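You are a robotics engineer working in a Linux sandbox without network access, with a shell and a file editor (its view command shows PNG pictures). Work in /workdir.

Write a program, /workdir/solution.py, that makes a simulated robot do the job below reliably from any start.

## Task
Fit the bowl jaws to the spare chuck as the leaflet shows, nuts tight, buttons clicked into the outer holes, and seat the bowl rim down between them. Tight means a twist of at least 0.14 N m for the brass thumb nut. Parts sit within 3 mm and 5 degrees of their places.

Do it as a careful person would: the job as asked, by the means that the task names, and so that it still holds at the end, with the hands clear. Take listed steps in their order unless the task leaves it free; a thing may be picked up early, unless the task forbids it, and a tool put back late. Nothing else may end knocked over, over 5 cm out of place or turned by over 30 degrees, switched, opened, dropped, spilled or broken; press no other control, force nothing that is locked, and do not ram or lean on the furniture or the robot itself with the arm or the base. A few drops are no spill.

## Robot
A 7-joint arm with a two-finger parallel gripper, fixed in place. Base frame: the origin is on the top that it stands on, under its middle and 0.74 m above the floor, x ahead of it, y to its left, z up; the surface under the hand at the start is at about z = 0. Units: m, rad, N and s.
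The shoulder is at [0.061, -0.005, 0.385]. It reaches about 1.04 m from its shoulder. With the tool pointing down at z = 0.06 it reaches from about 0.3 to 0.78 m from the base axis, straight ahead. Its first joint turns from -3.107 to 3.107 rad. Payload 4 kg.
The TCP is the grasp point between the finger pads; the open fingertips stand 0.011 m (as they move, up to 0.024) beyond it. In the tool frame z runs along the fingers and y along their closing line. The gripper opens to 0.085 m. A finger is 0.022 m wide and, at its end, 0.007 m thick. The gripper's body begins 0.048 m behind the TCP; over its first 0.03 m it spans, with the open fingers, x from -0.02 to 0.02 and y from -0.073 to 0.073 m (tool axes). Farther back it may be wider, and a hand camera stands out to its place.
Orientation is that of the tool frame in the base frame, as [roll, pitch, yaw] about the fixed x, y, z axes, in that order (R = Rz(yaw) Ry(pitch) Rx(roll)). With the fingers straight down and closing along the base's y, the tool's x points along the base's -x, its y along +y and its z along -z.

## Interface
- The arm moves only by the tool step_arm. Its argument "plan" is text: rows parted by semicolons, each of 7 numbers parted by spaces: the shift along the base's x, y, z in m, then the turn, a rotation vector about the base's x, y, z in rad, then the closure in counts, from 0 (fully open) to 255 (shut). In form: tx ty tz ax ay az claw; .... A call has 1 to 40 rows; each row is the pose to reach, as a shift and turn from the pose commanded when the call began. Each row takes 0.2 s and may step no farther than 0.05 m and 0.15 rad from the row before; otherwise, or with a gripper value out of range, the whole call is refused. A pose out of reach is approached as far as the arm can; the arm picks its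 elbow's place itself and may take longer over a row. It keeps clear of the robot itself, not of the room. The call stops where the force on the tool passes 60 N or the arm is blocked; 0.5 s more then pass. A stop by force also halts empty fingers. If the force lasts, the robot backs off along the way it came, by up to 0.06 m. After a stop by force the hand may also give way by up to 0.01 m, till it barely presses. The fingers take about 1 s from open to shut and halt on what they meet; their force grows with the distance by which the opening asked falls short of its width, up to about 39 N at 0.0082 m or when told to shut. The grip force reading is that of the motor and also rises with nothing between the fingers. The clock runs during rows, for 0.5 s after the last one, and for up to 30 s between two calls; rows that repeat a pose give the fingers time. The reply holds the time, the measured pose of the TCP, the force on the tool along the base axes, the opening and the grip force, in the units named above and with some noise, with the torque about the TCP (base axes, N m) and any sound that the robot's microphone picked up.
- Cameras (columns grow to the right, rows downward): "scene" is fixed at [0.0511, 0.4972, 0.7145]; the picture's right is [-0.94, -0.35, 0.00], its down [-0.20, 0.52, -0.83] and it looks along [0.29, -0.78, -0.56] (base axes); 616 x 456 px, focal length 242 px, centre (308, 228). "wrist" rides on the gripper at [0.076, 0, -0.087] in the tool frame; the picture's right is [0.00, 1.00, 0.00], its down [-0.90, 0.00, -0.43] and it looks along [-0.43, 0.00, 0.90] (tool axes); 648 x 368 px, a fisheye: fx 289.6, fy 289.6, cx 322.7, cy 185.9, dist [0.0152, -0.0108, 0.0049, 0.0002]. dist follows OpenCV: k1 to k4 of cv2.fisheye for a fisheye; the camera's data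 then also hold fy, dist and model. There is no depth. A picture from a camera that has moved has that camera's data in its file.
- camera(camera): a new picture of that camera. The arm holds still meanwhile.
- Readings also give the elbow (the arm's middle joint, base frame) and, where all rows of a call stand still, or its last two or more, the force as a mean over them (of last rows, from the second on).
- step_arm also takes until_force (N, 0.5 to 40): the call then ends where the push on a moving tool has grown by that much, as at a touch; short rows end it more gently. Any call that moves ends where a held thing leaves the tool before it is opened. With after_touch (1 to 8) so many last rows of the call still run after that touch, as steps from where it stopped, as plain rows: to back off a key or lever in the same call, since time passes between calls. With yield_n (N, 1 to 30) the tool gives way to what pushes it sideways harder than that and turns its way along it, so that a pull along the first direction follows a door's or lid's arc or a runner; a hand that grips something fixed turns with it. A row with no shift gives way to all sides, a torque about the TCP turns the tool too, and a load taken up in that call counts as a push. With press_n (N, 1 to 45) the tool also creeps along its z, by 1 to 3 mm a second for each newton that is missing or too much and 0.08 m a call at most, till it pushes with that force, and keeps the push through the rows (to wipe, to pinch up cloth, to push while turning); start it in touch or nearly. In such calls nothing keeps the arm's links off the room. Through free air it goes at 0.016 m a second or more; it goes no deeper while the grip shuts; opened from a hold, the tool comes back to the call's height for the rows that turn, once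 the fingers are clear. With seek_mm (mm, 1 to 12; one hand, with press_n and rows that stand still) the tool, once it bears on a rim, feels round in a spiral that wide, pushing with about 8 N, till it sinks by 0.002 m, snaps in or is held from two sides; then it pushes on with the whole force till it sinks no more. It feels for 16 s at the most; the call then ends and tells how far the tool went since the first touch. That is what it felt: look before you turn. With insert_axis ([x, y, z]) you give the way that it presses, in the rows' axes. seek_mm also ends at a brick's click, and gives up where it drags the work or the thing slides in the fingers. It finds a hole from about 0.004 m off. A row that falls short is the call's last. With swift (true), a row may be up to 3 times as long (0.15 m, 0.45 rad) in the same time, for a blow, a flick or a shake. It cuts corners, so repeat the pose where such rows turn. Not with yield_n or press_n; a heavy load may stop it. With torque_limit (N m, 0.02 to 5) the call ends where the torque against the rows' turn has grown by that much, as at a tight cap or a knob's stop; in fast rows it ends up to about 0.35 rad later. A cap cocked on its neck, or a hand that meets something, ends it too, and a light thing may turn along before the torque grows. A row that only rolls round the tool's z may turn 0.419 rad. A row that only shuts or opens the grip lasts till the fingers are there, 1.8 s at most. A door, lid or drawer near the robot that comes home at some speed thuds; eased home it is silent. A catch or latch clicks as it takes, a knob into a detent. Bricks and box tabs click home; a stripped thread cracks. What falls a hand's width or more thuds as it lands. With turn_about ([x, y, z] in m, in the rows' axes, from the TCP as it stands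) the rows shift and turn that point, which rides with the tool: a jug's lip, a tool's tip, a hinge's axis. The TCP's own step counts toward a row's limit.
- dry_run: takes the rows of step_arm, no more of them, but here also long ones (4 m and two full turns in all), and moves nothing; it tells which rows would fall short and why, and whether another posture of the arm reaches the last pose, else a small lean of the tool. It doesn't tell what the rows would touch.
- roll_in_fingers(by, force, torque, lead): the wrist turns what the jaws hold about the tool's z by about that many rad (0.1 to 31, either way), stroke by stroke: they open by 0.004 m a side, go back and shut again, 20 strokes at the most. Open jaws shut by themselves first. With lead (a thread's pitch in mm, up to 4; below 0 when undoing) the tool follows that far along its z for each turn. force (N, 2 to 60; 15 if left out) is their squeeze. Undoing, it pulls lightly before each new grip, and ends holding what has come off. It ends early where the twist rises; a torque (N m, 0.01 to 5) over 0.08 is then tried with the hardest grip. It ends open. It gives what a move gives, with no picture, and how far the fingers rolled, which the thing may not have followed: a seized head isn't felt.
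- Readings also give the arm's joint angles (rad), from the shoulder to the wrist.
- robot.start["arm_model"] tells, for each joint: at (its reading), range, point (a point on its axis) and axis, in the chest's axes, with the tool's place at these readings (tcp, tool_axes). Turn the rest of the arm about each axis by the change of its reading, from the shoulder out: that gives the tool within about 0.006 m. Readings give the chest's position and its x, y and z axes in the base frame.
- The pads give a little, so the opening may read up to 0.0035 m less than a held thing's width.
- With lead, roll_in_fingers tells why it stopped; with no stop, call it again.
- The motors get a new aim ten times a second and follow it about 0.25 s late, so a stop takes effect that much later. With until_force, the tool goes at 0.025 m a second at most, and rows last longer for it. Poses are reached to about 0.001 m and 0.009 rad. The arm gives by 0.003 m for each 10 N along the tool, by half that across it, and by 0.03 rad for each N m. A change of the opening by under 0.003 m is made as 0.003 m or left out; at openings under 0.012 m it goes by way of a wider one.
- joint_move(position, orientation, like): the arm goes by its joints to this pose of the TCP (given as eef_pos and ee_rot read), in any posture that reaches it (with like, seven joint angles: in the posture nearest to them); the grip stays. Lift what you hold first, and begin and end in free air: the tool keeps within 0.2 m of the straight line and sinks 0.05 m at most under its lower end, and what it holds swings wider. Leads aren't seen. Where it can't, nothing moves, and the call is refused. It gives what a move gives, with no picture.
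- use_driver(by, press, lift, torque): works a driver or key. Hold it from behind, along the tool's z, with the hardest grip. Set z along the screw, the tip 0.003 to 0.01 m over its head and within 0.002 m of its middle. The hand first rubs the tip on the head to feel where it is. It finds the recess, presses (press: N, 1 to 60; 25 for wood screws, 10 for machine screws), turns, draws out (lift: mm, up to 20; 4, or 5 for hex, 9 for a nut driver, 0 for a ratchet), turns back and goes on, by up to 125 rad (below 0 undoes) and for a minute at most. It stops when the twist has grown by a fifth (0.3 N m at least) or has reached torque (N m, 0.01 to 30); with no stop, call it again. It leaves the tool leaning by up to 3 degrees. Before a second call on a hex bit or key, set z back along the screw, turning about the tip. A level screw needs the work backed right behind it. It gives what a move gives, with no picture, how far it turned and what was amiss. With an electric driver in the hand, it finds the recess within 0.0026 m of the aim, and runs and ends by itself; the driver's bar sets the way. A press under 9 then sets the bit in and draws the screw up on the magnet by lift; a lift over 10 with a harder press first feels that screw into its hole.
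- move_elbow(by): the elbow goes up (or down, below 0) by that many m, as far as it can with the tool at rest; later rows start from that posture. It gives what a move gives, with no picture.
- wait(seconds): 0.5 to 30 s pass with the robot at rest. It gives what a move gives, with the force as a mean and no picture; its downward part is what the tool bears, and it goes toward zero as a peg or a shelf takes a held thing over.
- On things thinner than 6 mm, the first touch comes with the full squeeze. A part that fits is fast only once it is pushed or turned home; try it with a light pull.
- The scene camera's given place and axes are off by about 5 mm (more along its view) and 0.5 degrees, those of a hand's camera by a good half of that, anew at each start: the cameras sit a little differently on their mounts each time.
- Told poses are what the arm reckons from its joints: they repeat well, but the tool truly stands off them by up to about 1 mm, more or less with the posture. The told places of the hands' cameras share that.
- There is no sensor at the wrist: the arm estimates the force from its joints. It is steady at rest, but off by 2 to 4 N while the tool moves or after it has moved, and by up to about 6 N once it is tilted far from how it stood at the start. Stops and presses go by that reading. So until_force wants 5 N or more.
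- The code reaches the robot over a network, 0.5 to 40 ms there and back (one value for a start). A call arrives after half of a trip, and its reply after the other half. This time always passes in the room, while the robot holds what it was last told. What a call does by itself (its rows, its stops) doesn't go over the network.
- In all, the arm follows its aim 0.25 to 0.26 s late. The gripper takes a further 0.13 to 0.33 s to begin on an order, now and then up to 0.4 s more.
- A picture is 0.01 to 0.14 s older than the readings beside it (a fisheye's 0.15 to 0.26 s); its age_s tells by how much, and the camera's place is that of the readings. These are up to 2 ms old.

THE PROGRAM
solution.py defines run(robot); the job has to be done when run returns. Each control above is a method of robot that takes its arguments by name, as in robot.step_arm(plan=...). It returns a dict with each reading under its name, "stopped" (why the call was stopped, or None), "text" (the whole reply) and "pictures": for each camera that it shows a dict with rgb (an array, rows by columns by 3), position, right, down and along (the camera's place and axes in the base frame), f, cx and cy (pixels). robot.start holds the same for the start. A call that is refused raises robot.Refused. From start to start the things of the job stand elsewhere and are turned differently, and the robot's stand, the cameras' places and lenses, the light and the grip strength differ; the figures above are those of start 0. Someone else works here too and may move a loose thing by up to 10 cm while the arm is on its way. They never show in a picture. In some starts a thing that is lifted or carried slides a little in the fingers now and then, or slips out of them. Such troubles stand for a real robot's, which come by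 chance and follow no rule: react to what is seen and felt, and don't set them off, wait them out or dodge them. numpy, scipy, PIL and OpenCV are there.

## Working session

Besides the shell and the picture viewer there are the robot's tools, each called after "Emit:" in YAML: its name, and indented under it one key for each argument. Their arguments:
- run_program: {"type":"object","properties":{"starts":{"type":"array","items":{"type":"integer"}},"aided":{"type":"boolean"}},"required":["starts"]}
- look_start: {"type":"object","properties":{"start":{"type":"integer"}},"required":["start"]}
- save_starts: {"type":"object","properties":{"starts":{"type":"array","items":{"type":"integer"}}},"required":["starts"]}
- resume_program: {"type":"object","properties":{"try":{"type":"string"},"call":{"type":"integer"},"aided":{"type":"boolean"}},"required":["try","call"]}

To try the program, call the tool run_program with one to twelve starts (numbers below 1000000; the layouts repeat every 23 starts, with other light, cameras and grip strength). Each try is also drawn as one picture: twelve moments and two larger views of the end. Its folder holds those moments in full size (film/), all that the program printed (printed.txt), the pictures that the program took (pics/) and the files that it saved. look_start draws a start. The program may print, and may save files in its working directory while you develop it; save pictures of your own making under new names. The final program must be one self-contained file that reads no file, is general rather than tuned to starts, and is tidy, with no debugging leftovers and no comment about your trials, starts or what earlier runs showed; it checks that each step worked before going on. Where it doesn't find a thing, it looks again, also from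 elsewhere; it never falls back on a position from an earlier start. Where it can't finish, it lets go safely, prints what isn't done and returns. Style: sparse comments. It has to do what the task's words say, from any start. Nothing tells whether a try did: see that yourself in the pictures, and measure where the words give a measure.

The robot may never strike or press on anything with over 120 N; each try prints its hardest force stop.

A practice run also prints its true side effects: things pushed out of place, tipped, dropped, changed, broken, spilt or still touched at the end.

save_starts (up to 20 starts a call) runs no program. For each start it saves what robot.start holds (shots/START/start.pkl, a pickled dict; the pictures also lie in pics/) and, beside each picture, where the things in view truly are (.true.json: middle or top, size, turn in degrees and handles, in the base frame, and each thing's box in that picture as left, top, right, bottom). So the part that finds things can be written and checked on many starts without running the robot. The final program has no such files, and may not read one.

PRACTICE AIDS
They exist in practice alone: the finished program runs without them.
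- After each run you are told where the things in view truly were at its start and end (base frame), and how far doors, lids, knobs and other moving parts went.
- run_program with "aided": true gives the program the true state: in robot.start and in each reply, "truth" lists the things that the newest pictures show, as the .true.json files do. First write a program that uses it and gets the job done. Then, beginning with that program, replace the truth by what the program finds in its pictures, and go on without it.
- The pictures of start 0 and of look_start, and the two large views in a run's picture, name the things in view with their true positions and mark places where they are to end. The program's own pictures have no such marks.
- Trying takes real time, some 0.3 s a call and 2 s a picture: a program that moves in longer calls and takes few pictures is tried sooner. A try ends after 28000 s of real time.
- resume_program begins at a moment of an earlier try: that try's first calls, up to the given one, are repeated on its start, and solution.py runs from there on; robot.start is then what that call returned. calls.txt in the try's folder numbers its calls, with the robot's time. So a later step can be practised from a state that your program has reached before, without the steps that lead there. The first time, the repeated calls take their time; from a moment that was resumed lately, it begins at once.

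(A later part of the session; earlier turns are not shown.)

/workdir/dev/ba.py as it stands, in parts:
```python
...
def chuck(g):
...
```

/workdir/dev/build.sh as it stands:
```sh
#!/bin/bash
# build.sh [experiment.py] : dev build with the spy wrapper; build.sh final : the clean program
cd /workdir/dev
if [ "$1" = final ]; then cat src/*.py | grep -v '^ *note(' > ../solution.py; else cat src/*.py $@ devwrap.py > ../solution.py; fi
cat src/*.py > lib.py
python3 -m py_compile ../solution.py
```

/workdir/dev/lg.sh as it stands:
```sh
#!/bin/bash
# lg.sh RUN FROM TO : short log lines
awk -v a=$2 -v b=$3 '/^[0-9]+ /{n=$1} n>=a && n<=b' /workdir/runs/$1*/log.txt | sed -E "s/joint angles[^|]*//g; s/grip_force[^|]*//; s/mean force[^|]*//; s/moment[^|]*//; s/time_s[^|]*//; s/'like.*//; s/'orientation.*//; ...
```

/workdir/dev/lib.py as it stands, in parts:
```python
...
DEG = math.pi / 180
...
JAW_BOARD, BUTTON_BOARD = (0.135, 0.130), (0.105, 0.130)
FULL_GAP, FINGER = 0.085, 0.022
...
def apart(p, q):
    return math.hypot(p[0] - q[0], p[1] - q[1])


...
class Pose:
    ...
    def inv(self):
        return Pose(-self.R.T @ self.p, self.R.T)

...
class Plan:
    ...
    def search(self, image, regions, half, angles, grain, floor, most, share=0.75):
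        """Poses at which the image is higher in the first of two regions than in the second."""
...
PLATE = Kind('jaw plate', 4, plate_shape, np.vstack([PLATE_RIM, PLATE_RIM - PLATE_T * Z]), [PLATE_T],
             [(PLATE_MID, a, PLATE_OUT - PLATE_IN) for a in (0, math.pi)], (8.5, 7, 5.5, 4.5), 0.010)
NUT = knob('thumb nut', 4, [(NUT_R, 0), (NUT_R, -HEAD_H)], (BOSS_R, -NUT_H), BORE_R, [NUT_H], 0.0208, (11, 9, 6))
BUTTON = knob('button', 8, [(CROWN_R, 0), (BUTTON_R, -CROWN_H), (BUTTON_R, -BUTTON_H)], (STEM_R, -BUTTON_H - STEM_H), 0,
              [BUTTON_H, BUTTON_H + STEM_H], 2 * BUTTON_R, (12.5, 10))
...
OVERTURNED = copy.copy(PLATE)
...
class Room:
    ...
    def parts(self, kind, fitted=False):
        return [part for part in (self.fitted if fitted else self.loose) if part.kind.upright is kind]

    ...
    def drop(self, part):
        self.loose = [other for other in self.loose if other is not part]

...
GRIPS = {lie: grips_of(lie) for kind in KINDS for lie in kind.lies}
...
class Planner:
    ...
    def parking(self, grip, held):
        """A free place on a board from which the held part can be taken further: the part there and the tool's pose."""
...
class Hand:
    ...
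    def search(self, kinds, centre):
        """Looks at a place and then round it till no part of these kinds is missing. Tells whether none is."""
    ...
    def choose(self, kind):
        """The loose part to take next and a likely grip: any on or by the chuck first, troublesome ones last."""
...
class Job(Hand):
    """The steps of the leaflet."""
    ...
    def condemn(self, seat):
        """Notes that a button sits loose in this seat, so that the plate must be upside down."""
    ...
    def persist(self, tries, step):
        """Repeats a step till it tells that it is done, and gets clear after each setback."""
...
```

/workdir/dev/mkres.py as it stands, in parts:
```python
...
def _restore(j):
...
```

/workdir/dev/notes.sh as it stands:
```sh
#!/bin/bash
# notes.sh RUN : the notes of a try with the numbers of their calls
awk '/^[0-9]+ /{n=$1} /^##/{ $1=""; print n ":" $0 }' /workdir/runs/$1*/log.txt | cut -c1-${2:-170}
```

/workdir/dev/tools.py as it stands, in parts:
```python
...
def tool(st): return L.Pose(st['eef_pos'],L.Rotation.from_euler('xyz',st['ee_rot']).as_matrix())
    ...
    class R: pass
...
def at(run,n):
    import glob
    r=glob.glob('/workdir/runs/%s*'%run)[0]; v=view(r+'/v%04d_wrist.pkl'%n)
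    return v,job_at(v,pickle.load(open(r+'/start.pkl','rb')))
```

View /tmp/p.png

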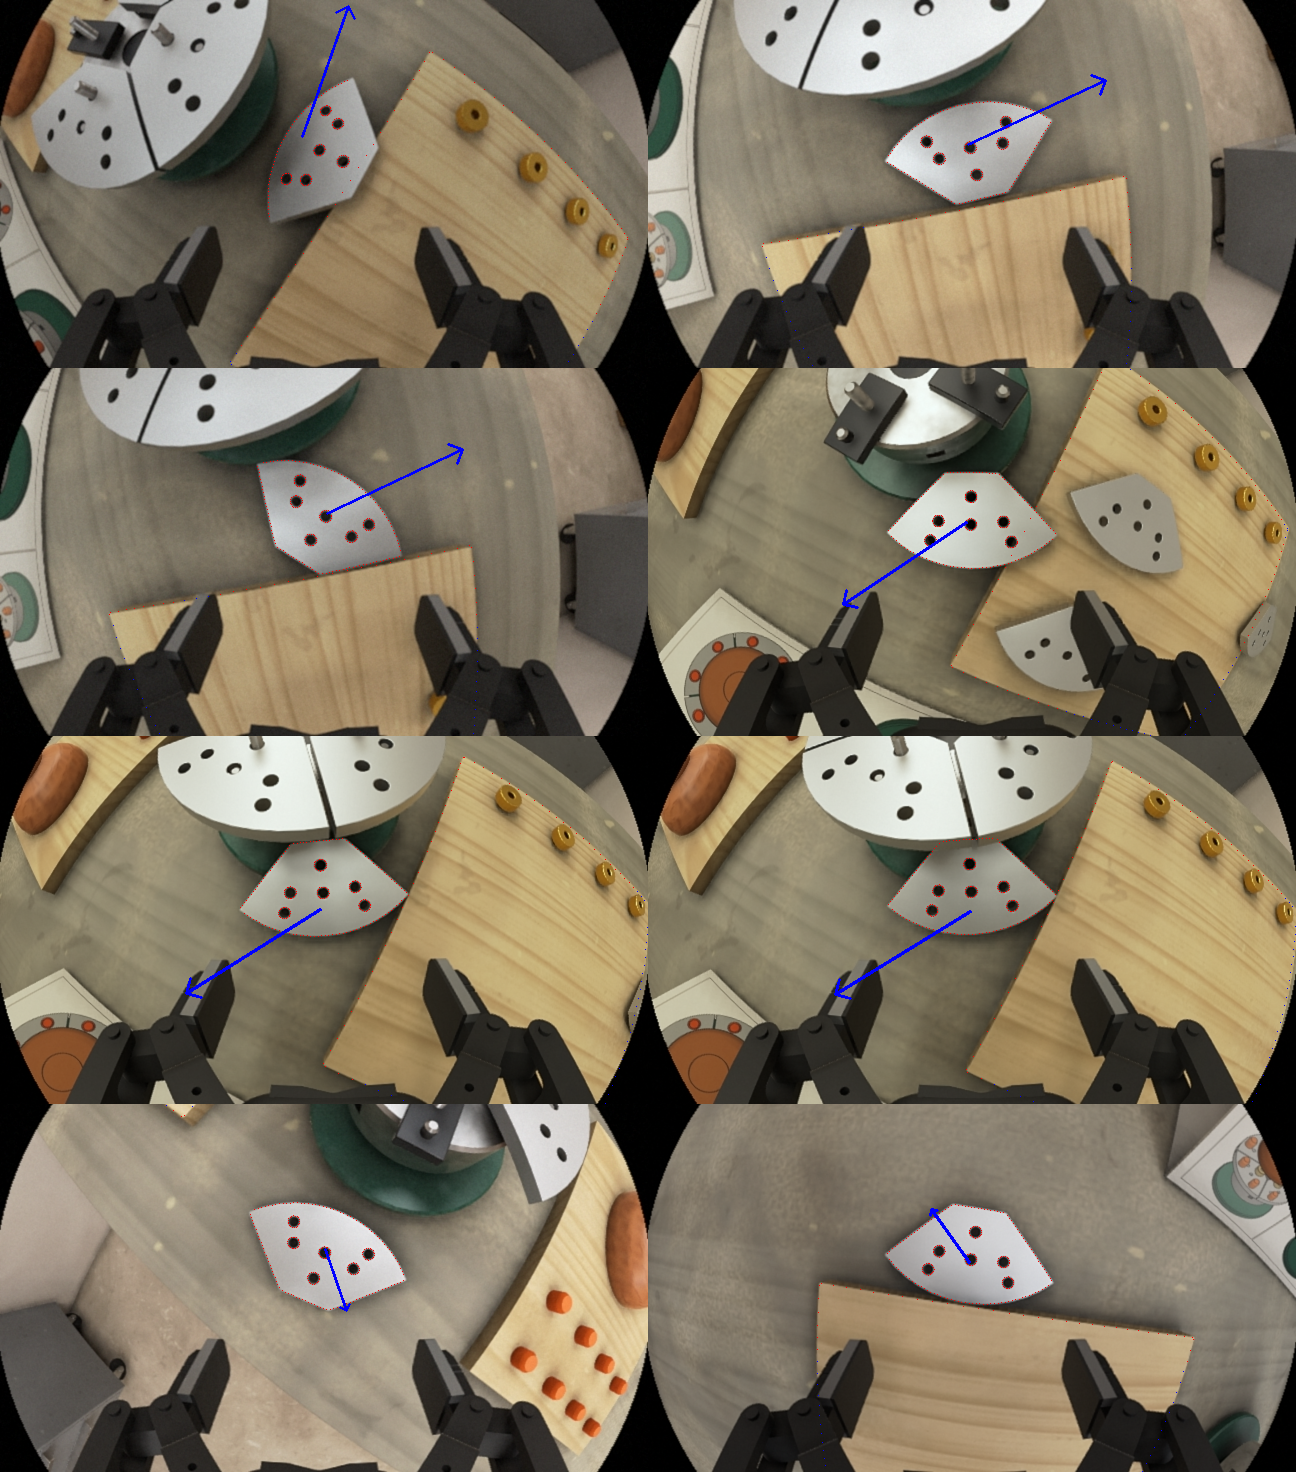

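```bash
cd /workdir/dev; cat mkres.py; cut -c1-200 ex14.py; ./notes.sh 029_start172 160 | sed -n 1,70p
```

```text
import sys,glob,pickle,base64
r=glob.glob('/workdir/runs/%s*'%sys.argv[1])[0]
o=pickle.load(open(r+'/v%04d_wrist.pkl'%int(sys.argv[2]),'rb')); st=pickle.load(open(r+'/start.pkl','rb'))
blob=base64.b64encode(pickle.dumps((o['world'],o['mount'],{k:st[k] for k in ('arm_model','chest position','chest axes')}))).decode()
print('''

import base64, pickle
_W, _M, _S = pickle.loads(base64.b64decode(%r))
_kin = Kinematics.__init__
Kinematics.__init__ = lambda self, start: _kin(self, _S)


def _restore(j):
    P = lambda p: None if p is None else Pose(*p)
    K = {k.name + "'" * i: l for k in KINDS for i, l in enumerate(k.lies)}
    w, r = _W, j.room
    j.arm.mount = Pose(*_M)
    r.chuck, r.leaflet, r.pegs = P(w['chuck']), P(w['leaflet']), w['pegs']
    r.boards = {k: P(b) for k, b in w['boards'].items()}
    r.loose = [Part(K[n], P(p)) for n, p in w['loose']]
    r.fitted = [Part(K[n], P(p)) for n, p in w['fitted']]
    r.pegs = [p if isinstance(p, tuple) else r.boards[JAW_BOARD].inv()(p) for p in w['pegs']]
    r.rebuild()
'''%blob)


import base64, pickle
_W, _M, _S = pickle.loads(base64.b64decode('gASVDRQAAAAAAAB9lCiMBWNodWNrlIwWbnVtcHkuX2NvcmUubXVsdGlhcnJheZSMDF9yZWNvbnN0cnVjdJSTlIwFbnVtcHmUjAduZGFycmF5lJOUSwCFlEMBYpSHlFKUKEsBSwOFlGgFjAVkdHlwZZSTlIwC
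_kin = Kinematics.__init__
Kinematics.__init__ = lambda self, start: _kin(self, _S)


def _restore(j):
    P = lambda p: None if p is None else Pose(*p)
    K = {k.name + "'" * i: l for k in KINDS for i, l in enumerate(k.lies)}
    w, r = _W, j.room
    j.arm.mount = Pose(*_M)
    r.chuck, r.leaflet, r.pegs = P(w['chuck']), P(w['leaflet']), w['pegs']
    r.boards = {k: P(b) for k, b in w['boards'].items()}
    r.loose = [Part(K[n], P(p)) for n, p in w['loose']]
    r.fitted = [Part(K[n], P(p)) for n, p in w['fitted']]
    r.rebuild()


def _do(self):
    _restore(self)
    self.persist(6, self.advance, PLATE, JAW_BOARD, self.fit_plate)


Job.do = _do
21: cal 0.942 [ 0.5102 -0.0465 0. ]
31: search [3, 4]
34: search [3, 4]
37: search [3, 4]
40: search [4, 4]
40: found [4, 4, 8, 1] True
47: grip 0.0585 0.0 0.0 True
57: feel 0.96 172 [0.1276 0.1396 0.0447] [ 0.168 -0.152 0.0385] 0.0589
57: sight 0.96 191 [0.1168 0.2206]
57: offer [ 0.2002 0.2085 -21.9548]
60: feel 0.98 172 [ 0.1349 -0.0099 -0.1773] [-0.0188 0.1209 -0.0783] 0.0589
60: sight 0.87 175 [-0.0282 -0.1096]
60: offer [-0.4309 -0.7547 -0.4324]
63: lower 0.0314 [-1. -0.9 3.7]
67: sight 0.63 291 [-0.2548 0.0351]
67: confirm 0.94 0.94 200 [-0.1755 -0.4678 0. ] 0.5274
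76: grip 0.0585 0.0 0.0 True
84: Trying again: the jaw plate slipped out of the fingers.
91: search [3]
98: grip 0.0585 5.0 0.1745 True
108: feel 0.94 176 [ 0.1829 0.1613 -0.2846] [ 0.3134 0.0225 -0.0969] 0.0589
108: sight 0.97 188 [ 0.0987 -0.1274]
108: offer [ -0.4818 0.2405 -22.5002]
111: feel 0.94 176 [-0.0161 -0.0023 -0.0102] [-0.0552 0.0011 0.0105] 0.0589
111: sight 0.95 215 [ 0.2014 -0.059 ]
111: offer [ 0.74 0.289 -0.0088]
113: lower 0.4084 [ 0.7 -0.7 3.2]
117: sight 0.76 321 [0.1309 0.1279]
117: confirm 0.89 0.88 204 [-0.128 -0.0673 0. ] 0.2337
126: grip 0.0585 0.0 0.5 True
136: feel 0.96 175 [0.0546 0.0363 0.1216] [-0.1281 -0.1422 0.1594] 0.0589
136: sight 1.00 289 [-0.3186 -0.2538]
136: offer [ -0.4261 -0.1347 -21.9837]
139: feel 1.00 174 [ 0.0633 -0.0032 -0.0557] [ 0.0001 -0.0083 0.0112] 0.0589
139: sight 0.97 241 [-0.1439 0.2632]
139: offer [-0.2269 -0.0405 -0.2397]
141: lower 0.2399 [-0.9 -1.6 5.1]
145: sight 0.77 365 [ 0.0417 -0.1579]
145: confirm 0.95 0.95 204 [ 0.0755 -0.0155 0. ] 0.1068
155: located jaw plate [ 0.5968 -0.1195 0.0203] 20.8862 48.5095
156: push [ -1.1619 36.5904 -10.1879] [ 0. 0. -1.]
168: search [1]
178: push [-1.7209 37.961 0. ] [-0.2418 0.2418 -0.9397]
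188: search [1]
198: push [ -3.8034 -37.8092 0. ] [-0.1228 -0.1228 -0.9848]
209: search [1]
218: push [-12.2906 -29.2612 0. ] [ 0. 0. -1.]
227: search [1]
236: push [16.4656 18.8393 0. ] [-0.0449 0.1677 -0.9848]
245: search [1]
254: push [14.3567 14.3417 0. ] [-0.0885 0.3304 -0.9397]
263: search [1]
271: Trying again: no grip on a jaw plate is clear.
281: Trying again: no grip on a jaw plate is clear.
291: Trying again: no grip on a jaw plate is clear.
301: Trying again: no grip on a jaw plate is clear.
311: Trying again: no grip on a jaw plate is clear.
321: Trying again: no grip on a jaw plate is clear.
331: Trying again: no grip on a jaw plate is clear.
341: Trying again: no grip on a jaw plate is clear.
351: Trying again: no grip on a jaw plate is clear.
361: Trying again: no grip on a jaw plate is clear.
371: Trying again: no grip on a jaw plate is clear.
381: Trying again: no grip on a jaw plate is clear.
391: Trying again: no grip on a jaw plate is clear.
401: Trying again: no grip on a jaw plate is clear.
411: Trying again: no grip on a jaw plate is clear.
421: Trying again: no grip on a jaw plate is clear.
431: Trying again: no grip on a jaw plate is clear.
441: Trying again: no grip on a jaw plate is clear.
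```

```bash
cd /workdir/dev; ./notes.sh 029_start173 160 | sed -n 1,40p; ls /workdir/runs | tail -20; ./lg.sh 029_start173 40 50 200
```

```text
21: cal 0.9328 [ 0.5462 -0.0686 0. ]
27: found [4, 4, 8, 1] True
34: located jaw plate [ 0.6835 -0.3149 0.0283] 0.2097 -144.9686
34: grip 0.0585 0.0 0.0 True
42: Trying again: the jaw plate slipped out of the fingers.
49: search [4]
56: located jaw plate [ 0.548 -0.1555 0.0262] 3.637 161.3849
57: push [-5.536 19.1805 -1.2091] [ 0. 0. -1.]
66: search [4]
73: grip 0.0585 0.0 0.0 True
83: feel 0.96 174 [ 0.2133 -0.076 -0.4015] [ 0.3033 -0.0469 -0.0338] 0.0589
83: sight 0.87 201 [-0.1632 0.3745]
83: offer [ -0.2523 0.5285 -22.402 ]
86: feel 0.97 174 [ 0.0104 -0.002 -0.0181] [ 0.0528 -0.0258 -0.0031] 0.0589
86: sight 0.78 176 [ 0.0648 -0.0642]
86: offer [ 0.4086 -0.0194 -0.3201]
88: lower 0.4204 [-0.1 -0.9 0.3]
92: sight 0.62 290 [-0.1337 0.3176]
92: confirm 0.94 0.96 203 [-0.3779 -0.0649 0. ] 0.1509
101: located jaw plate [ 0.5433 -0.1473 0.0255] 2.9922 167.3488
102: push [-16.8935 -10.6989 -0.3811] [-0.342 0. -0.9397]
113: search [2]
116: search [3]
124: located jaw plate [ 0.5304 -0.1504 0.0196] 17.9109 170.2159
125: push [13.7186 13.5018 5.4315] [ 0.483 0.1294 -0.866 ]
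134: search [2]
137: search [3]
144: grip 0.0585 0.0 0.0 True
154: feel 0.95 174 [ 0.7154 -0.0729 -0.5988] [0.0258 0.0096 0.0251] 0.0589
154: sight 0.97 199 [ 0.1612 -0.3216]
154: offer [ -0.6106 -0.7478 -22.9972]
157: feel 0.97 174 [-0.133 0.0183 0.1917] [-0.0683 -0.1507 0.0038] 0.0589
157: sight 0.95 215 [-0.1049 -0.2376]
157: offer [-0.4386 0.0872 -0.3081]
159: lower 0.4077 [-2. -1.6 3.7]
163: sight 0.75 323 [0.1511 0.1421]
163: confirm 0.91 0.95 204 [ 0.0994 -0.4859 0. ] 0.2806
174: located jaw plate [ 0.5342 -0.147 0.0197] 21.0041 167.7723
175: push [14.2772 12.5965 6.1229] [ 0.6428 0. -0.766 ]
185: search [2]
027_start145
027_start146
027_start148
027_start149
027_start152
027_start154
027_start156
028_start149
029_start161
029_start166
029_start170
029_start172
029_start173
029_start174
029_start176
029_start178
029_start180
029_start181
029_start182
029_start183
40 step_arm {'rows': (5, ' 0 0 0.0250 0 0 0 255')} -> p: [0.6838, -0.3146, 0.0765] ee_rot: [3.138, 0.004, 0.611] F: [-1.2, -0.4, -2.2] g: 0.0589 
41 joint_move {'position': [0.6838, -0.3146, 0.1], -> p: [0.6833, -0.3151, 0.0991] ee_rot: [3.138, 0.004, 0.611] F: [-0.5, 0.6, -1.0] g: 0.0589 
42 joint_move {'position': [0.5098, -0.0991, 0.1493], -> p: [0.5683, -0.1408, 0.1401] ee_rot: [-3.138, -0.002, -0.55] F: [0.2, -0.7, -1.2] g: 0.0408 stopped: the held thing left the tool
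## Trying again: the jaw plate slipped out of the fingers.
44 step_arm {'rows': (3, ' 0 0 0 0 0 0 165')} -> p: [0.5687, -0.1413, 0.14] ee_rot: [-3.138, 0.0, -0.55] F: [0.2, -1.8, -0.3] g: 0.03 
45 step_arm {'rows': (6, ' 0 0 0.0400 0 0 0 165')} -> p: [0.5688, -0.1423, 0.1803] ee_rot: [-3.138, -0.002, -0.55] F: [-0.4, -0.2, 0.4] g: 0.03 
46 step_arm {'rows': (3, ' 0 0 0 0 0 0 0')} -> p: [0.5687, -0.1423, 0.18] ee_rot: [-3.138, -0.002, -0.55] F: [-0.5, -0.1, 0.3] g: 0.0853 
47 joint_move {'position': [0.5294, -0.1327, 0.2103], -> p: [0.5298, -0.1329, 0.2109] ee_rot: [3.138, -0.319, -0.272] F: [-2.6, -1.9, -1.2] g: 0.0853 
49 camera wrist
## search [4]
50 step_arm {'rows': (3, ' 0 0 0 0 0 0 0')} -> p: [0.5298, -0.133, 0.2105] ee_rot: [3.138, -0.318, -0.272] F: [-2.6, -1.9, -1.3] g: 0.0853 
```

```bash
cd /workdir/dev; cat > plates_tail.py <<'E'


def _do(self):
    _restore(self)
    self.last_seen = min(self.room.parts(PLATE), key=lambda p: apart(p.middle, self.room.chuck.p)).middle
    self.search([PLATE], self.room.chuck.p * 0.4 + self.room.boards[JAW_BOARD].p * 0.6)
    self.persist(8, self.advance)


Job.do = _do
Job.withdraw = lambda self: None
E
(python3 mkres.py 029_start172 155; cat plates_tail.py) > ex15.py; ./build.sh ex15.py
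```

```text
(no output)
```

Emit:
resume_program:
  try: "029_start172"
  call: 154

```text
start 172: the program ran to its end; ended at 331 s after 50 calls; force stops 0; side effects: none; picture: runs/030_start172/film.png
truly, at the start (base frame, m): spare chuck middle [0.51, -0.047, 0.051], turned 149.0 degrees; jaw plate middle [0.751, -0.285, 0.023], turned 135.0 degrees; jaw plate middle [0.655, -0.189, 0.023], turned 135.0 degrees; jaw plate middle [0.596, -0.407, 0.005], turned -39.0 degrees; jaw plate middle [0.584, -0.26, 0.023], turned 135.0 degrees; turned bowl middle [0.304, 0.054, 0.046], turned 136.0 degrees; brass thumb nut middle [0.824, -0.244, 0.025], turned 135.0 degrees; rubber button middle [0.469, 0.117, 0.022], turned 136.0 degrees; rubber button middle [0.433, 0.152, 0.022], turned 136.0 degrees; brass thumb nut middle [0.781, -0.202, 0.025], turned 135.0 degrees; rubber button middle [0.397, 0.187, 0.022], turned 136.0 degrees; rubber button middle [0.361, 0.222, 0.022], turned 136.0 degrees; brass thumb nut middle [0.739, -0.159, 0.025], turned 135.0 degrees; rubber button middle [0.434, 0.081, 0.022], turned 136.0 degrees; rubber button middle [0.398, 0.116, 0.022], turned 136.0 degrees; brass thumb nut middle [0.696, -0.117, 0.025], turned 135.0 degrees
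truly, at the end (base frame, m): spare chuck middle [0.51, -0.047, 0.051], turned 149.0 degrees; jaw plate middle [0.551, -0.071, 0.085], turned -121.0 degrees; jaw plate middle [0.471, -0.022, 0.085], turned -122.0 degrees; jaw plate middle [0.535, -0.006, 0.085], turned -31.0 degrees; jaw plate middle [0.486, -0.088, 0.085], turned 149.0 degrees; turned bowl middle [0.304, 0.054, 0.046], turned 136.0 degrees; brass thumb nut middle [0.824, -0.244, 0.025], turned 135.0 degrees; rubber button middle [0.469, 0.117, 0.022], turned 136.0 degrees; rubber button middle [0.433, 0.152, 0.022], turned 136.0 degrees; brass thumb nut middle [0.781, -0.202, 0.025], turned 135.0 degrees; rubber button middle [0.397, 0.187, 0.022], turned 136.0 degrees; rubber button middle [0.361, 0.222, 0.022], turned 136.0 degrees; brass thumb nut middle [0.739, -0.159, 0.025], turned 135.0 degrees; rubber button middle [0.434, 0.081, 0.022], turned 136.0 degrees; rubber button middle [0.398, 0.116, 0.022], turned 136.0 degrees; brass thumb nut middle [0.697, -0.117, 0.025], turned 135.0 degrees
[50] The jaws are fitted and the bowl is seated.
```

```bash
cd /workdir/dev; ./notes.sh 030_start172 160; ./notes.sh 029_start174 160 | awk -F: '$1>400 && $1<600'; cat tools.py; cat s5.py
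```

```text
4: board 0.89 0.90 62 [-0.2352 -0.1127]
4: board 0.94 0.94 102 [ 0.0314 -0.0672]
4: search [1]
12: located jaw plate [ 0.5968 -0.1195 0.0202] 20.7683 48.4961
13: drag [50. 86.6025 0. ] [-0.1294 0.2241 -0.9659]
23: board 0.99 0.99 74 [-0.5857 -0.2883]
23: board 1.00 0.99 88 [-0.3416 -0.1669]
23: search [1]
31: grip 0.0585 -10.0 1.7354 True
41: feel 0.97 172 [ 0.0263 0.0463 -0.0283] [-0.07 -0.2058 0.1769] 0.0589
41: sight 0.96 295 [ 0.3605 -0.1195]
41: offer [ 0.4865 -0.4097 -22.0196]
44: feel 0.95 172 [-0.0873 -0.0037 0.148 ] [ 0.2326 -0.0126 -0.0123] 0.0589
44: sight 0.92 290 [0.1625 0.0435]
44: offer [ 0.3533 -0.0429 -0.2886]
46: lower -0.0121 [ 1.5 -0.2 2.1]
50: sight 0.79 405 [-0.1377 -0.2371]
50: confirm 0.93 0.94 199 [0.607 0.2587 0. ] 0.2965
50: The jaws are fitted and the bowl is seated.
402: sight 0.90 373 [0.1039 0.2633]
402: inspect thumb nut 0.80 92 [-0.0016 0.0137 6.3951] 0.0
404: roll False
410: sight 0.86 368 [-0.0433 -0.2934]
410: inspect thumb nut 0.74 92 [0.0176 0.0686 3.7978] 0.0
412: roll False
418: sight 0.88 370 [-0.1823 0.197 ]
418: inspect thumb nut 0.74 92 [0.0076 0.0114 1.2823] 0.0
420: roll True
422: roll None
428: sight 0.88 370 [0.1606 0.0661]
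428: inspect thumb nut 0.90 92 [0.0237 0.0576 0.3658] 0.0
437: located button 0 [0.4604 0.0446 0.034 ]
437: grip 0.016 0.0 0.0 True
447: feel 0.90 41 [-0. -0.0839 0.2159] [ 0. -0. 0.] 0.016
447: sight 0.97 393 [-0.0838 -0.1901]
447: offer [ -0.1936 -0.3835 -22.1999]
450: feel 0.90 41 [-0. -0.0291 0.1606] [ 0. -0. 0.] 0.016
450: sight 0.95 355 [ 0.0872 -0.0533]
450: offer [ 0.0936 -0.4368 0.1001]
452: lower 4.9999 [ 0.1 -0.3 0.6]
460: pushed 2.3999 3 [-2.2 -0.3 13.8]
465: sight 0.96 347 [-0.0711 0.0556]
465: inspect button 0.92 72 [-0.1981 0.0804 0.0469] 0.8526
474: located button 0 [0.4293 0.0056 0.034 ]
474: grip 0.016 0.0 0.0 True
485: feel 0.98 41 [ 0. -0.096 -0.4404] [ 0. -0. 0.] 0.016
485: sight 0.81 130 [0.3865 0.1362]
485: offer [ 0.7543 0.3292 -22.1996]
488: feel 0.97 40 [-0. -0.0565 -0.4812] [ 0. -0. 0.] 0.016
488: sight 0.84 51 [0.2377 0.2618]
488: offer [0.192 0.291 0.2004]
490: lower 6.7996 [-0.6 0.4 0.9]
500: pushed 2.4996 3 [-2.1 1.4 12.7]
505: sight 0.99 80 [-0.1933 -0.0846]
505: inspect button 0.99 72 [0.0663 0.3834 1.0914] 1.0831
514: located button 0 [0.3827 0.1072 0.034 ]
514: grip 0.016 0.0 0.0 True
524: feel 0.93 41 [-0. -0.0572 -0.3086] [-0. -0. -0.] 0.016
524: sight 0.86 182 [-0.4692 -0.3865]
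524: offer [ -0.6721 -0.0624 -21.9994]
527: feel 0.82 40 [ 0. -0.0678 -0.3784] [-0. -0. -0.] 0.016
527: sight 0.91 193 [0.1776 0.0249]
527: offer [ 0.1055 -0.1376 -0.0994]
529: lower -0.3001 [-1.4 0.6 4.9]
540: pushed -0.3001 0 [-1.3 -0.6 24.8]
545: sight 0.92 231 [0.0106 0.0904]
545: inspect button 0.96 72 [-0.1654 -0.1826 0.8244] 0.639
570: pushed 2.3636 0 [-4.4 0.4 51.3]
575: sight 0.90 240 [-0.2005 -0.2231]
575: inspect button 0.96 72 [-0.2784 0.1291 -0.5982] 1.2444
584: located button 0 [0.4214 0.0759 0.034 ]
584: grip 0.016 0.0 0.0 True
597: feel 0.93 41 [ 0. -0.1053 0.1778] [0. 0. 0.] 0.016
597: sight 0.91 402 [0.4189 0.3078]
597: offer [ 0.7057 0.0861 -22.4994]
import sys,pickle,glob,json
sys.path.insert(0,'/workdir/dev')
from base import *
from PIL import Image
def load(f):
    o=pickle.load(open(f,'rb')); c=Cam(o['pictures']['wrist']); c.o=o; return c
def rect(c,ctr,z,half,res,yaw=0):
    n=int(2*half/res); g=(np.arange(n)-n/2+.5)*res
    X,Y=np.meshgrid(g,-g)
    P=np.stack([X,Y,0*X],-1)@rz(yaw).T+[ctr[0],ctr[1],z]
    uv=c.project(P).astype(np.float32)
    return cv2.remap(c.rgb,uv[...,0],uv[...,1],cv2.INTER_CUBIC)
def grid(im,half,res,step=0.01):
    im=im.copy(); n=im.shape[0]
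    for k in range(-int(half/step),int(half/step)+1):
        i=int(round(n/2-.5+k*step/res))
        if 0<=i<n:
            col=np.array([255,0,0]) if k==0 else np.array([0,255,255])
            im[i,:]=im[i,:]*.6+col*.4; im[:,i]=im[:,i]*.6+col*.4
    return im
def tile(ims,cols):
    h=max(i.shape[0] for i in ims); w=max(i.shape[1] for i in ims)
    W=np.zeros((h*((len(ims)+cols-1)//cols),w*cols,3),np.uint8)
    for k,i in enumerate(ims):
        if i.ndim==2: i=np.dstack([i]*3)
        W[(k//cols)*h:(k//cols)*h+i.shape[0],(k%cols)*w:(k%cols)*w+i.shape[1]]=i
    return W
def save(im,f='/tmp/p.png'): Image.fromarray(im).save(f)
import importlib, lib as L
def tool(st): return L.Pose(st['eef_pos'],L.Rotation.from_euler('xyz',st['ee_rot']).as_matrix())
def view(f, mount=None):
    o=pickle.load(open(f,'rb'))
    if 'pic' in o:
        m=mount or (L.Pose(*o['mount']) if o.get('mount') else L.NOMINAL_MOUNT)
        v=L.View(o['pic'],tool(o['state']),m,o['state']['finger_gap']); v.o=o
    else:
        st=o.get('state',o); v=L.View(o['pictures']['wrist'],tool(st),mount or L.NOMINAL_MOUNT,st['finger_gap']); v.o=o
    return v
def draw(v,items,s=1,im=None):
    im=cv2.resize(v.rgb,None,fx=s,fy=s,interpolation=cv2.INTER_CUBIC) if im is None else im
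    for shape,pose in items:
        rows=shape(pose.inv()(v.eye.p)); uv=v.project(pose(rows[:,:3]))
        for p,k in zip(uv,v.sees(uv)):
            q=np.round((p+.5)*s-.5).astype(int)
            if 0<=q[0]<im.shape[1] and 0<=q[1]<im.shape[0]: im[q[1],q[0]]=(255,0,0) if k else (0,0,255)
    return im
np.set_printoptions(precision=4, suppress=True, linewidth=200)

def job_at(v,start):
    class R: pass
    R.start=start; j=L.Job(R); w=v.o['world']; P=lambda p: None if p is None else L.Pose(*p); K={k.name+"'"*i:l for k in L.KINDS for i,l in enumerate(k.lies)}
    j.arm.read(v.o['state']); j.arm.mount=L.Pose(*v.o['mount']); r=j.room
    r.chuck,r.leaflet=P(w['chuck']),P(w['leaflet']); r.boards={k:P(b) for k,b in w['boards'].items()}; r.pegs=[p if isinstance(p,tuple) else r.boards[L.JAW_BOARD].inv()(p) for p in w['pegs']]
    r.loose=[L.Part(K[n],P(p)) for n,p in w['loose']]; r.fitted=[L.Part(K[n],P(p)) for n,p in w['fitted']]; r.rebuild()
    j.held=P(w['held']); j.kind=K.get(w['kind']); j.grip=None if w['grip'] is None else L.GRIPS[j.kind][min(w['grip'],len(L.GRIPS[j.kind])-1)]
    return j
L.note=lambda *a: print(*[x.round(3) if isinstance(x,np.ndarray) else x for x in a])
def at(run,n):
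    import glob
    r=glob.glob('/workdir/runs/%s*'%run)[0]; v=view(r+'/v%04d_wrist.pkl'%n)
    return v,job_at(v,pickle.load(open(r+'/start.pkl','rb')))
from s3 import *
import time
print({k.name+str(k.upright.lies.index(k)):len(v) for k,v in GRIPS.items()})
for s in STARTS:
    j=world(s); j.room.loose=[Part(PLATE,Pose(p,R)) for p,R,t in D[s]]
    for part in j.room.loose:
        c,g=j.planner.grip(part)
        if g and g.square: continue
        t0=time.time()
        if g:
            j.room.loose,keep=[],j.room.loose
            pk=j.planner.parking(g,g.tool.inv()); j.room.loose=keep
            print(s%23,'lean %.0f'%(math.acos(-g.tool.R[2,2])/DEG),'park',pk and pk[0].middle,'%.1fs'%(time.time()-t0)); continue
        pu=j.planner.push(part); az=j.arm.kin.azimuth(part.middle)
        print(s%23,'push',pu and (part.pose.inv()(pu[0]([0,0,.024])).round(3),(pu[1]@yawed(az)*1000).round(0),(pu[0].R[:,2]@yawed(az)).round(2)),'skew %.0f'%(wrap(az-heading(part.pose.R[:,0]),math.pi)/DEG),'%.1fs'%(time.time()-t0))
```

```bash
cd /workdir/dev; cat > t23.py <<'E'
from tools import *
from lib import *
import time
v,j=at('029_start174',575); r=j.room
for p in r.fitted: print(p.kind.name,p.middle)
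seats=j.planner.seats(BUTTON); s=min(seats,key=lambda s:apart(s.p,j.arm.pose.p)); print('seat',s.p)
try: j.condemn(s)
except Setback as e: print(e)
part,grip=j.choose(BUTTON); print('button',part.middle,grip and grip.cost)
r.drop(part); pk=j.planner.parking(grip,grip.tool.inv()); print('park',pk[0].middle); r.loose.append(pk[0])
plate=[p for p in r.fitted if p.kind is OVERTURNED][0]
nut=[n for n in r.parts(NUT,True) if apart(n.middle,plate.middle)<0.02][0]; r.fitted.remove(nut)
g=GRIPS[NUT][0]; pk=j.planner.parking(g,g.tool.inv()); print('nut park',pk[0].middle); r.loose.append(pk[0])
r.fitted.remove(plate); r.loose.append(plate)
for n in range(3):
    t=time.time(); part,grip=j.choose(PLATE); cost,grip=j.planner.grip(part)
    print('plate',part.kind is OVERTURNED,part.middle,cost,grip and (grip.useful,grip.square,math.acos(-grip.tool.R[2,2])/DEG,grip.tool.p,grip.tool.R[:,2]))
    r.drop(part); pk=j.planner.parking(grip,grip.tool.inv()); print('park',pk and (pk[0].kind is OVERTURNED,pk[0].middle,pk[1].p,pk[1].R[:,2]),time.time()-t)
    if not pk: break
    held=grip.tool.inv(); q=pk[1]@held; print(' corners',q(PLATE.hull[[0,1,2,3]]).round(3),q(PLATE.hull[[12,13,14,15]]).round(3), 'normal', q.R[:,2])
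    r.loose.append(pk[0])
    if pk[0].kind is PLATE: break
E
./build.sh; python3 t23.py
```

```text
jaw plate [ 0.5085 -0.1672  0.09  ]
jaw plate [ 0.573  -0.1469  0.09  ]
jaw plate [ 0.4885 -0.1033  0.09  ]
jaw plate [ 0.5527 -0.0828  0.09  ]
thumb nut [ 0.56   -0.1402  0.104 ]
thumb nut [ 0.5015 -0.1096  0.104 ]
thumb nut [ 0.5461 -0.0957  0.104 ]
thumb nut [ 0.5154 -0.1541  0.104 ]
button [ 0.4658 -0.1195  0.106 ]
button [ 0.5957 -0.1307  0.106 ]
seat [ 0.5806 -0.0831  0.106 ]
a jaw plate is upside down
button [ 0.5806 -0.0831  0.106 ] 0.0
park [ 0.6624 -0.1771  0.043 ]
nut park [ 0.6377 -0.2053  0.032 ]
plate True [ 0.5527 -0.0828  0.09  ] 4.110431895011255 (False, False, 0.0, array([0.    , 0.0475, 0.0109]), array([ 0.,  0., -1.]))
park (True, array([ 0.627, -0.276,  0.028]), array([ 0.627 , -0.276 ,  0.0389]), array([ 0.,  0., -1.])) 0.13111090660095215
 corners [[ 0.574 -0.268  0.028]
 [ 0.611 -0.305  0.028]
 [ 0.643 -0.305  0.028]
 [ 0.68  -0.268  0.028]] [[ 0.574 -0.268  0.018]
 [ 0.611 -0.305  0.018]
 [ 0.643 -0.305  0.018]
 [ 0.68  -0.268  0.018]] normal [0. 0. 1.]
plate True [ 0.627 -0.276  0.028] 2.104985423604292 (True, False, 54.99999999999999, array([-0.0096,  0.0475,  0.0116]), array([ 0.8192,  0.    , -0.5736]))
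park (False, array([ 0.627, -0.276,  0.028]), array([ 0.6375, -0.2579,  0.0731]), array([ 0.4096,  0.7094, -0.5736])) 0.14879965782165527
 corners [[ 0.642 -0.265  0.118]
 [ 0.616 -0.236  0.083]
 [ 0.622 -0.226  0.053]
 [ 0.66  -0.234  0.018]] [[ 0.647 -0.257  0.122]
 [ 0.621 -0.228  0.087]
 [ 0.627 -0.218  0.056]
 [ 0.665 -0.226  0.021]] normal [-0.4698 -0.8138 -0.342 ]
```

```bash
cd /workdir/dev; ./lg.sh 029_start174 566 578 220; (python3 mkres.py 029_start174 575; cat <<'E'


def _do(self):
    _restore(self)
    s = min(self.planner.seats(BUTTON), key=lambda s: apart(s.p, self.arm.pose.p))
    self.arm.claw = round(255 * (1 - self.arm.gap / FULL_GAP))
    try:
        self.condemn(s)
    except Setback as why:
        print(why)
    self.persist(8, self.advance)
    print('free')
    self.persist(6, self.advance)


Job.do = _do
Job.withdraw = lambda self: None
E
) > ex16.py; ./build.sh ex16.py
```

```text
566 step_arm {'rows': (3, ' -0.0006 0.0001 -0.0015 0 0 0 255')} -> p: [0.5807, -0.0837, 0.1297] ee_rot: [-3.14, -0.021, -0.259] F: [-4.5, 0.2, 40.6] g: 0.0 
567 step_arm {'rows': (3, ' -0.0005 0.0000 -0.0015 0 0 0 255')} -> p: [0.5808, -0.0837, 0.1297] ee_rot: [-3.14, -0.021, -0.259] F: [-5.8, 0.3, 44.3] g: 0.0 
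568 step_arm {'rows': (3, ' -0.0007 0.0000 -0.0015 0 0 0 255')} -> p: [0.5808, -0.0837, 0.1297] ee_rot: [-3.14, -0.024, -0.258] F: [-4.9, 0.3, 45.4] g: 0.0 
569 step_arm {'rows': (3, ' -0.0006 0.0000 -0.0015 0 0 0 255')} -> p: [0.5808, -0.0837, 0.1297] ee_rot: [-3.14, -0.027, -0.258] F: [-4.7, 0.2, 48.5] g: 0.0 
570 step_arm {'rows': (3, ' -0.0005 0.0000 -0.0015 0 0 0 255')} -> p: [0.5808, -0.0837, 0.1296] ee_rot: [-3.14, -0.027, -0.258] F: [-5.2, 0.1, 50.3] g: 0.0 
## pushed 2.3636 0 [-4.4 0.4 51.3]
571 step_arm {'rows': (10, ' 0.0099 -0.0011 0.0313 0 0 0 255')} -> p: [0.5803, -0.0831, 0.1298] ee_rot: [3.14, -0.002, -0.258] F: [0.5, -0.3, -0.9] g: 0.0 
572 step_arm {'rows': (5, ' -0.0002 0.0006 0.0126 0.0020 0.0015 0 255')} -> p: [0.5803, -0.0819, 0.1424] ee_rot: [3.14, -0.002, -0.258] F: [1.6, -0.4, -2.2] g: 0.0 
573 step_arm {'rows': (3, ' 0 0 0 0 0 0 165')} -> p: [0.5804, -0.0819, 0.1424] ee_rot: [3.14, -0.002, -0.258] F: [1.5, -0.2, -2.1] g: 0.0301 
575 camera wrist
## sight 0.90 240 [-0.2005 -0.2231]
## inspect button 0.96 72 [-0.2784 0.1291 -0.5982] 1.2444
576 step_arm {'rows': (3, ' 0 0 0 0 0 0 90')} -> p: [0.5804, -0.0819, 0.1423] ee_rot: [3.14, -0.002, -0.258] F: [1.6, -0.2, -2.3] g: 0.0547 
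577 joint_move {'position': [0.5804, -0.0819, 0.16], -> p: [0.5806, -0.082, 0.1601] ee_rot: [3.14, -0.002, -0.258] F: [1.3, 0.6, -2.0] g: 0.0547 
578 joint_move {'position': [0.4216, 0.0756, 0.16], -> p: [0.4214, 0.0755, 0.16] ee_rot: [3.14, -0.003, -0.258] F: [1.6, -1.1, -1.2] g: 0.0547 
```

Emit:
resume_program:
  try: "029_start174"
  call: 574

```text
start 174: the program ran to its end; ended at 2240 s after 125 calls; force stops 0; side effects: none; picture: runs/031_start174/film.png
truly, at the start (base frame, m): spare chuck middle [0.531, -0.125, 0.051], turned -117.0 degrees; jaw plate middle [0.751, -0.356, 0.023], turned 135.0 degrees; jaw plate middle [0.655, -0.26, 0.023], turned 135.0 degrees; jaw plate middle [0.702, -0.477, 0.023], turned -160.0 degrees; jaw plate middle [0.584, -0.331, 0.023], turned 135.0 degrees; turned bowl middle [0.302, -0.033, 0.046], turned 141.0 degrees; brass thumb nut middle [0.824, -0.315, 0.025], turned 135.0 degrees; rubber button middle [0.461, 0.045, 0.022], turned 141.0 degrees; rubber button middle [0.422, 0.076, 0.022], turned 141.0 degrees; brass thumb nut middle [0.781, -0.272, 0.025], turned 135.0 degrees; rubber button middle [0.383, 0.107, 0.022], turned 141.0 degrees; rubber button middle [0.344, 0.139, 0.022], turned 141.0 degrees; brass thumb nut middle [0.739, -0.23, 0.025], turned 135.0 degrees; rubber button middle [0.43, 0.006, 0.022], turned 141.0 degrees; rubber button middle [0.391, 0.037, 0.022], turned 141.0 degrees; brass thumb nut middle [0.721, -0.192, 0.025], turned -3.0 degrees
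truly, at the end (base frame, m): spare chuck middle [0.531, -0.125, 0.051], turned -118.0 degrees; jaw plate middle [0.489, -0.103, 0.085], turned 62.0 degrees; jaw plate middle [0.574, -0.147, 0.085], turned -116.0 degrees; jaw plate middle [0.553, -0.083, 0.085], turned -28.0 degrees; jaw plate middle [0.509, -0.167, 0.085], turned 152.0 degrees; turned bowl middle [0.302, -0.033, 0.046], turned 141.0 degrees; brass thumb nut middle [0.516, -0.154, 0.097], turned 127.0 degrees; rubber button middle [0.422, 0.076, 0.022], turned 141.0 degrees; brass thumb nut middle [0.443, 0.0, 0.025], turned -179.0 degrees; rubber button middle [0.663, -0.177, 0.031], turned 141.0 degrees; rubber button middle [0.344, 0.139, 0.022], turned 141.0 degrees; brass thumb nut middle [0.56, -0.14, 0.097], turned 7.0 degrees; rubber button middle [0.596, -0.13, 0.094], turned 141.0 degrees; rubber button middle [0.391, 0.037, 0.022], turned 141.0 degrees; brass thumb nut middle [0.502, -0.11, 0.097], turned -56.0 degrees; rubber button middle [0.352, 0.068, 0.022], turned 141.0 degrees
[0] a jaw plate is upside down
[52] free
[125] The jaws are fitted and the bowl is seated.
```

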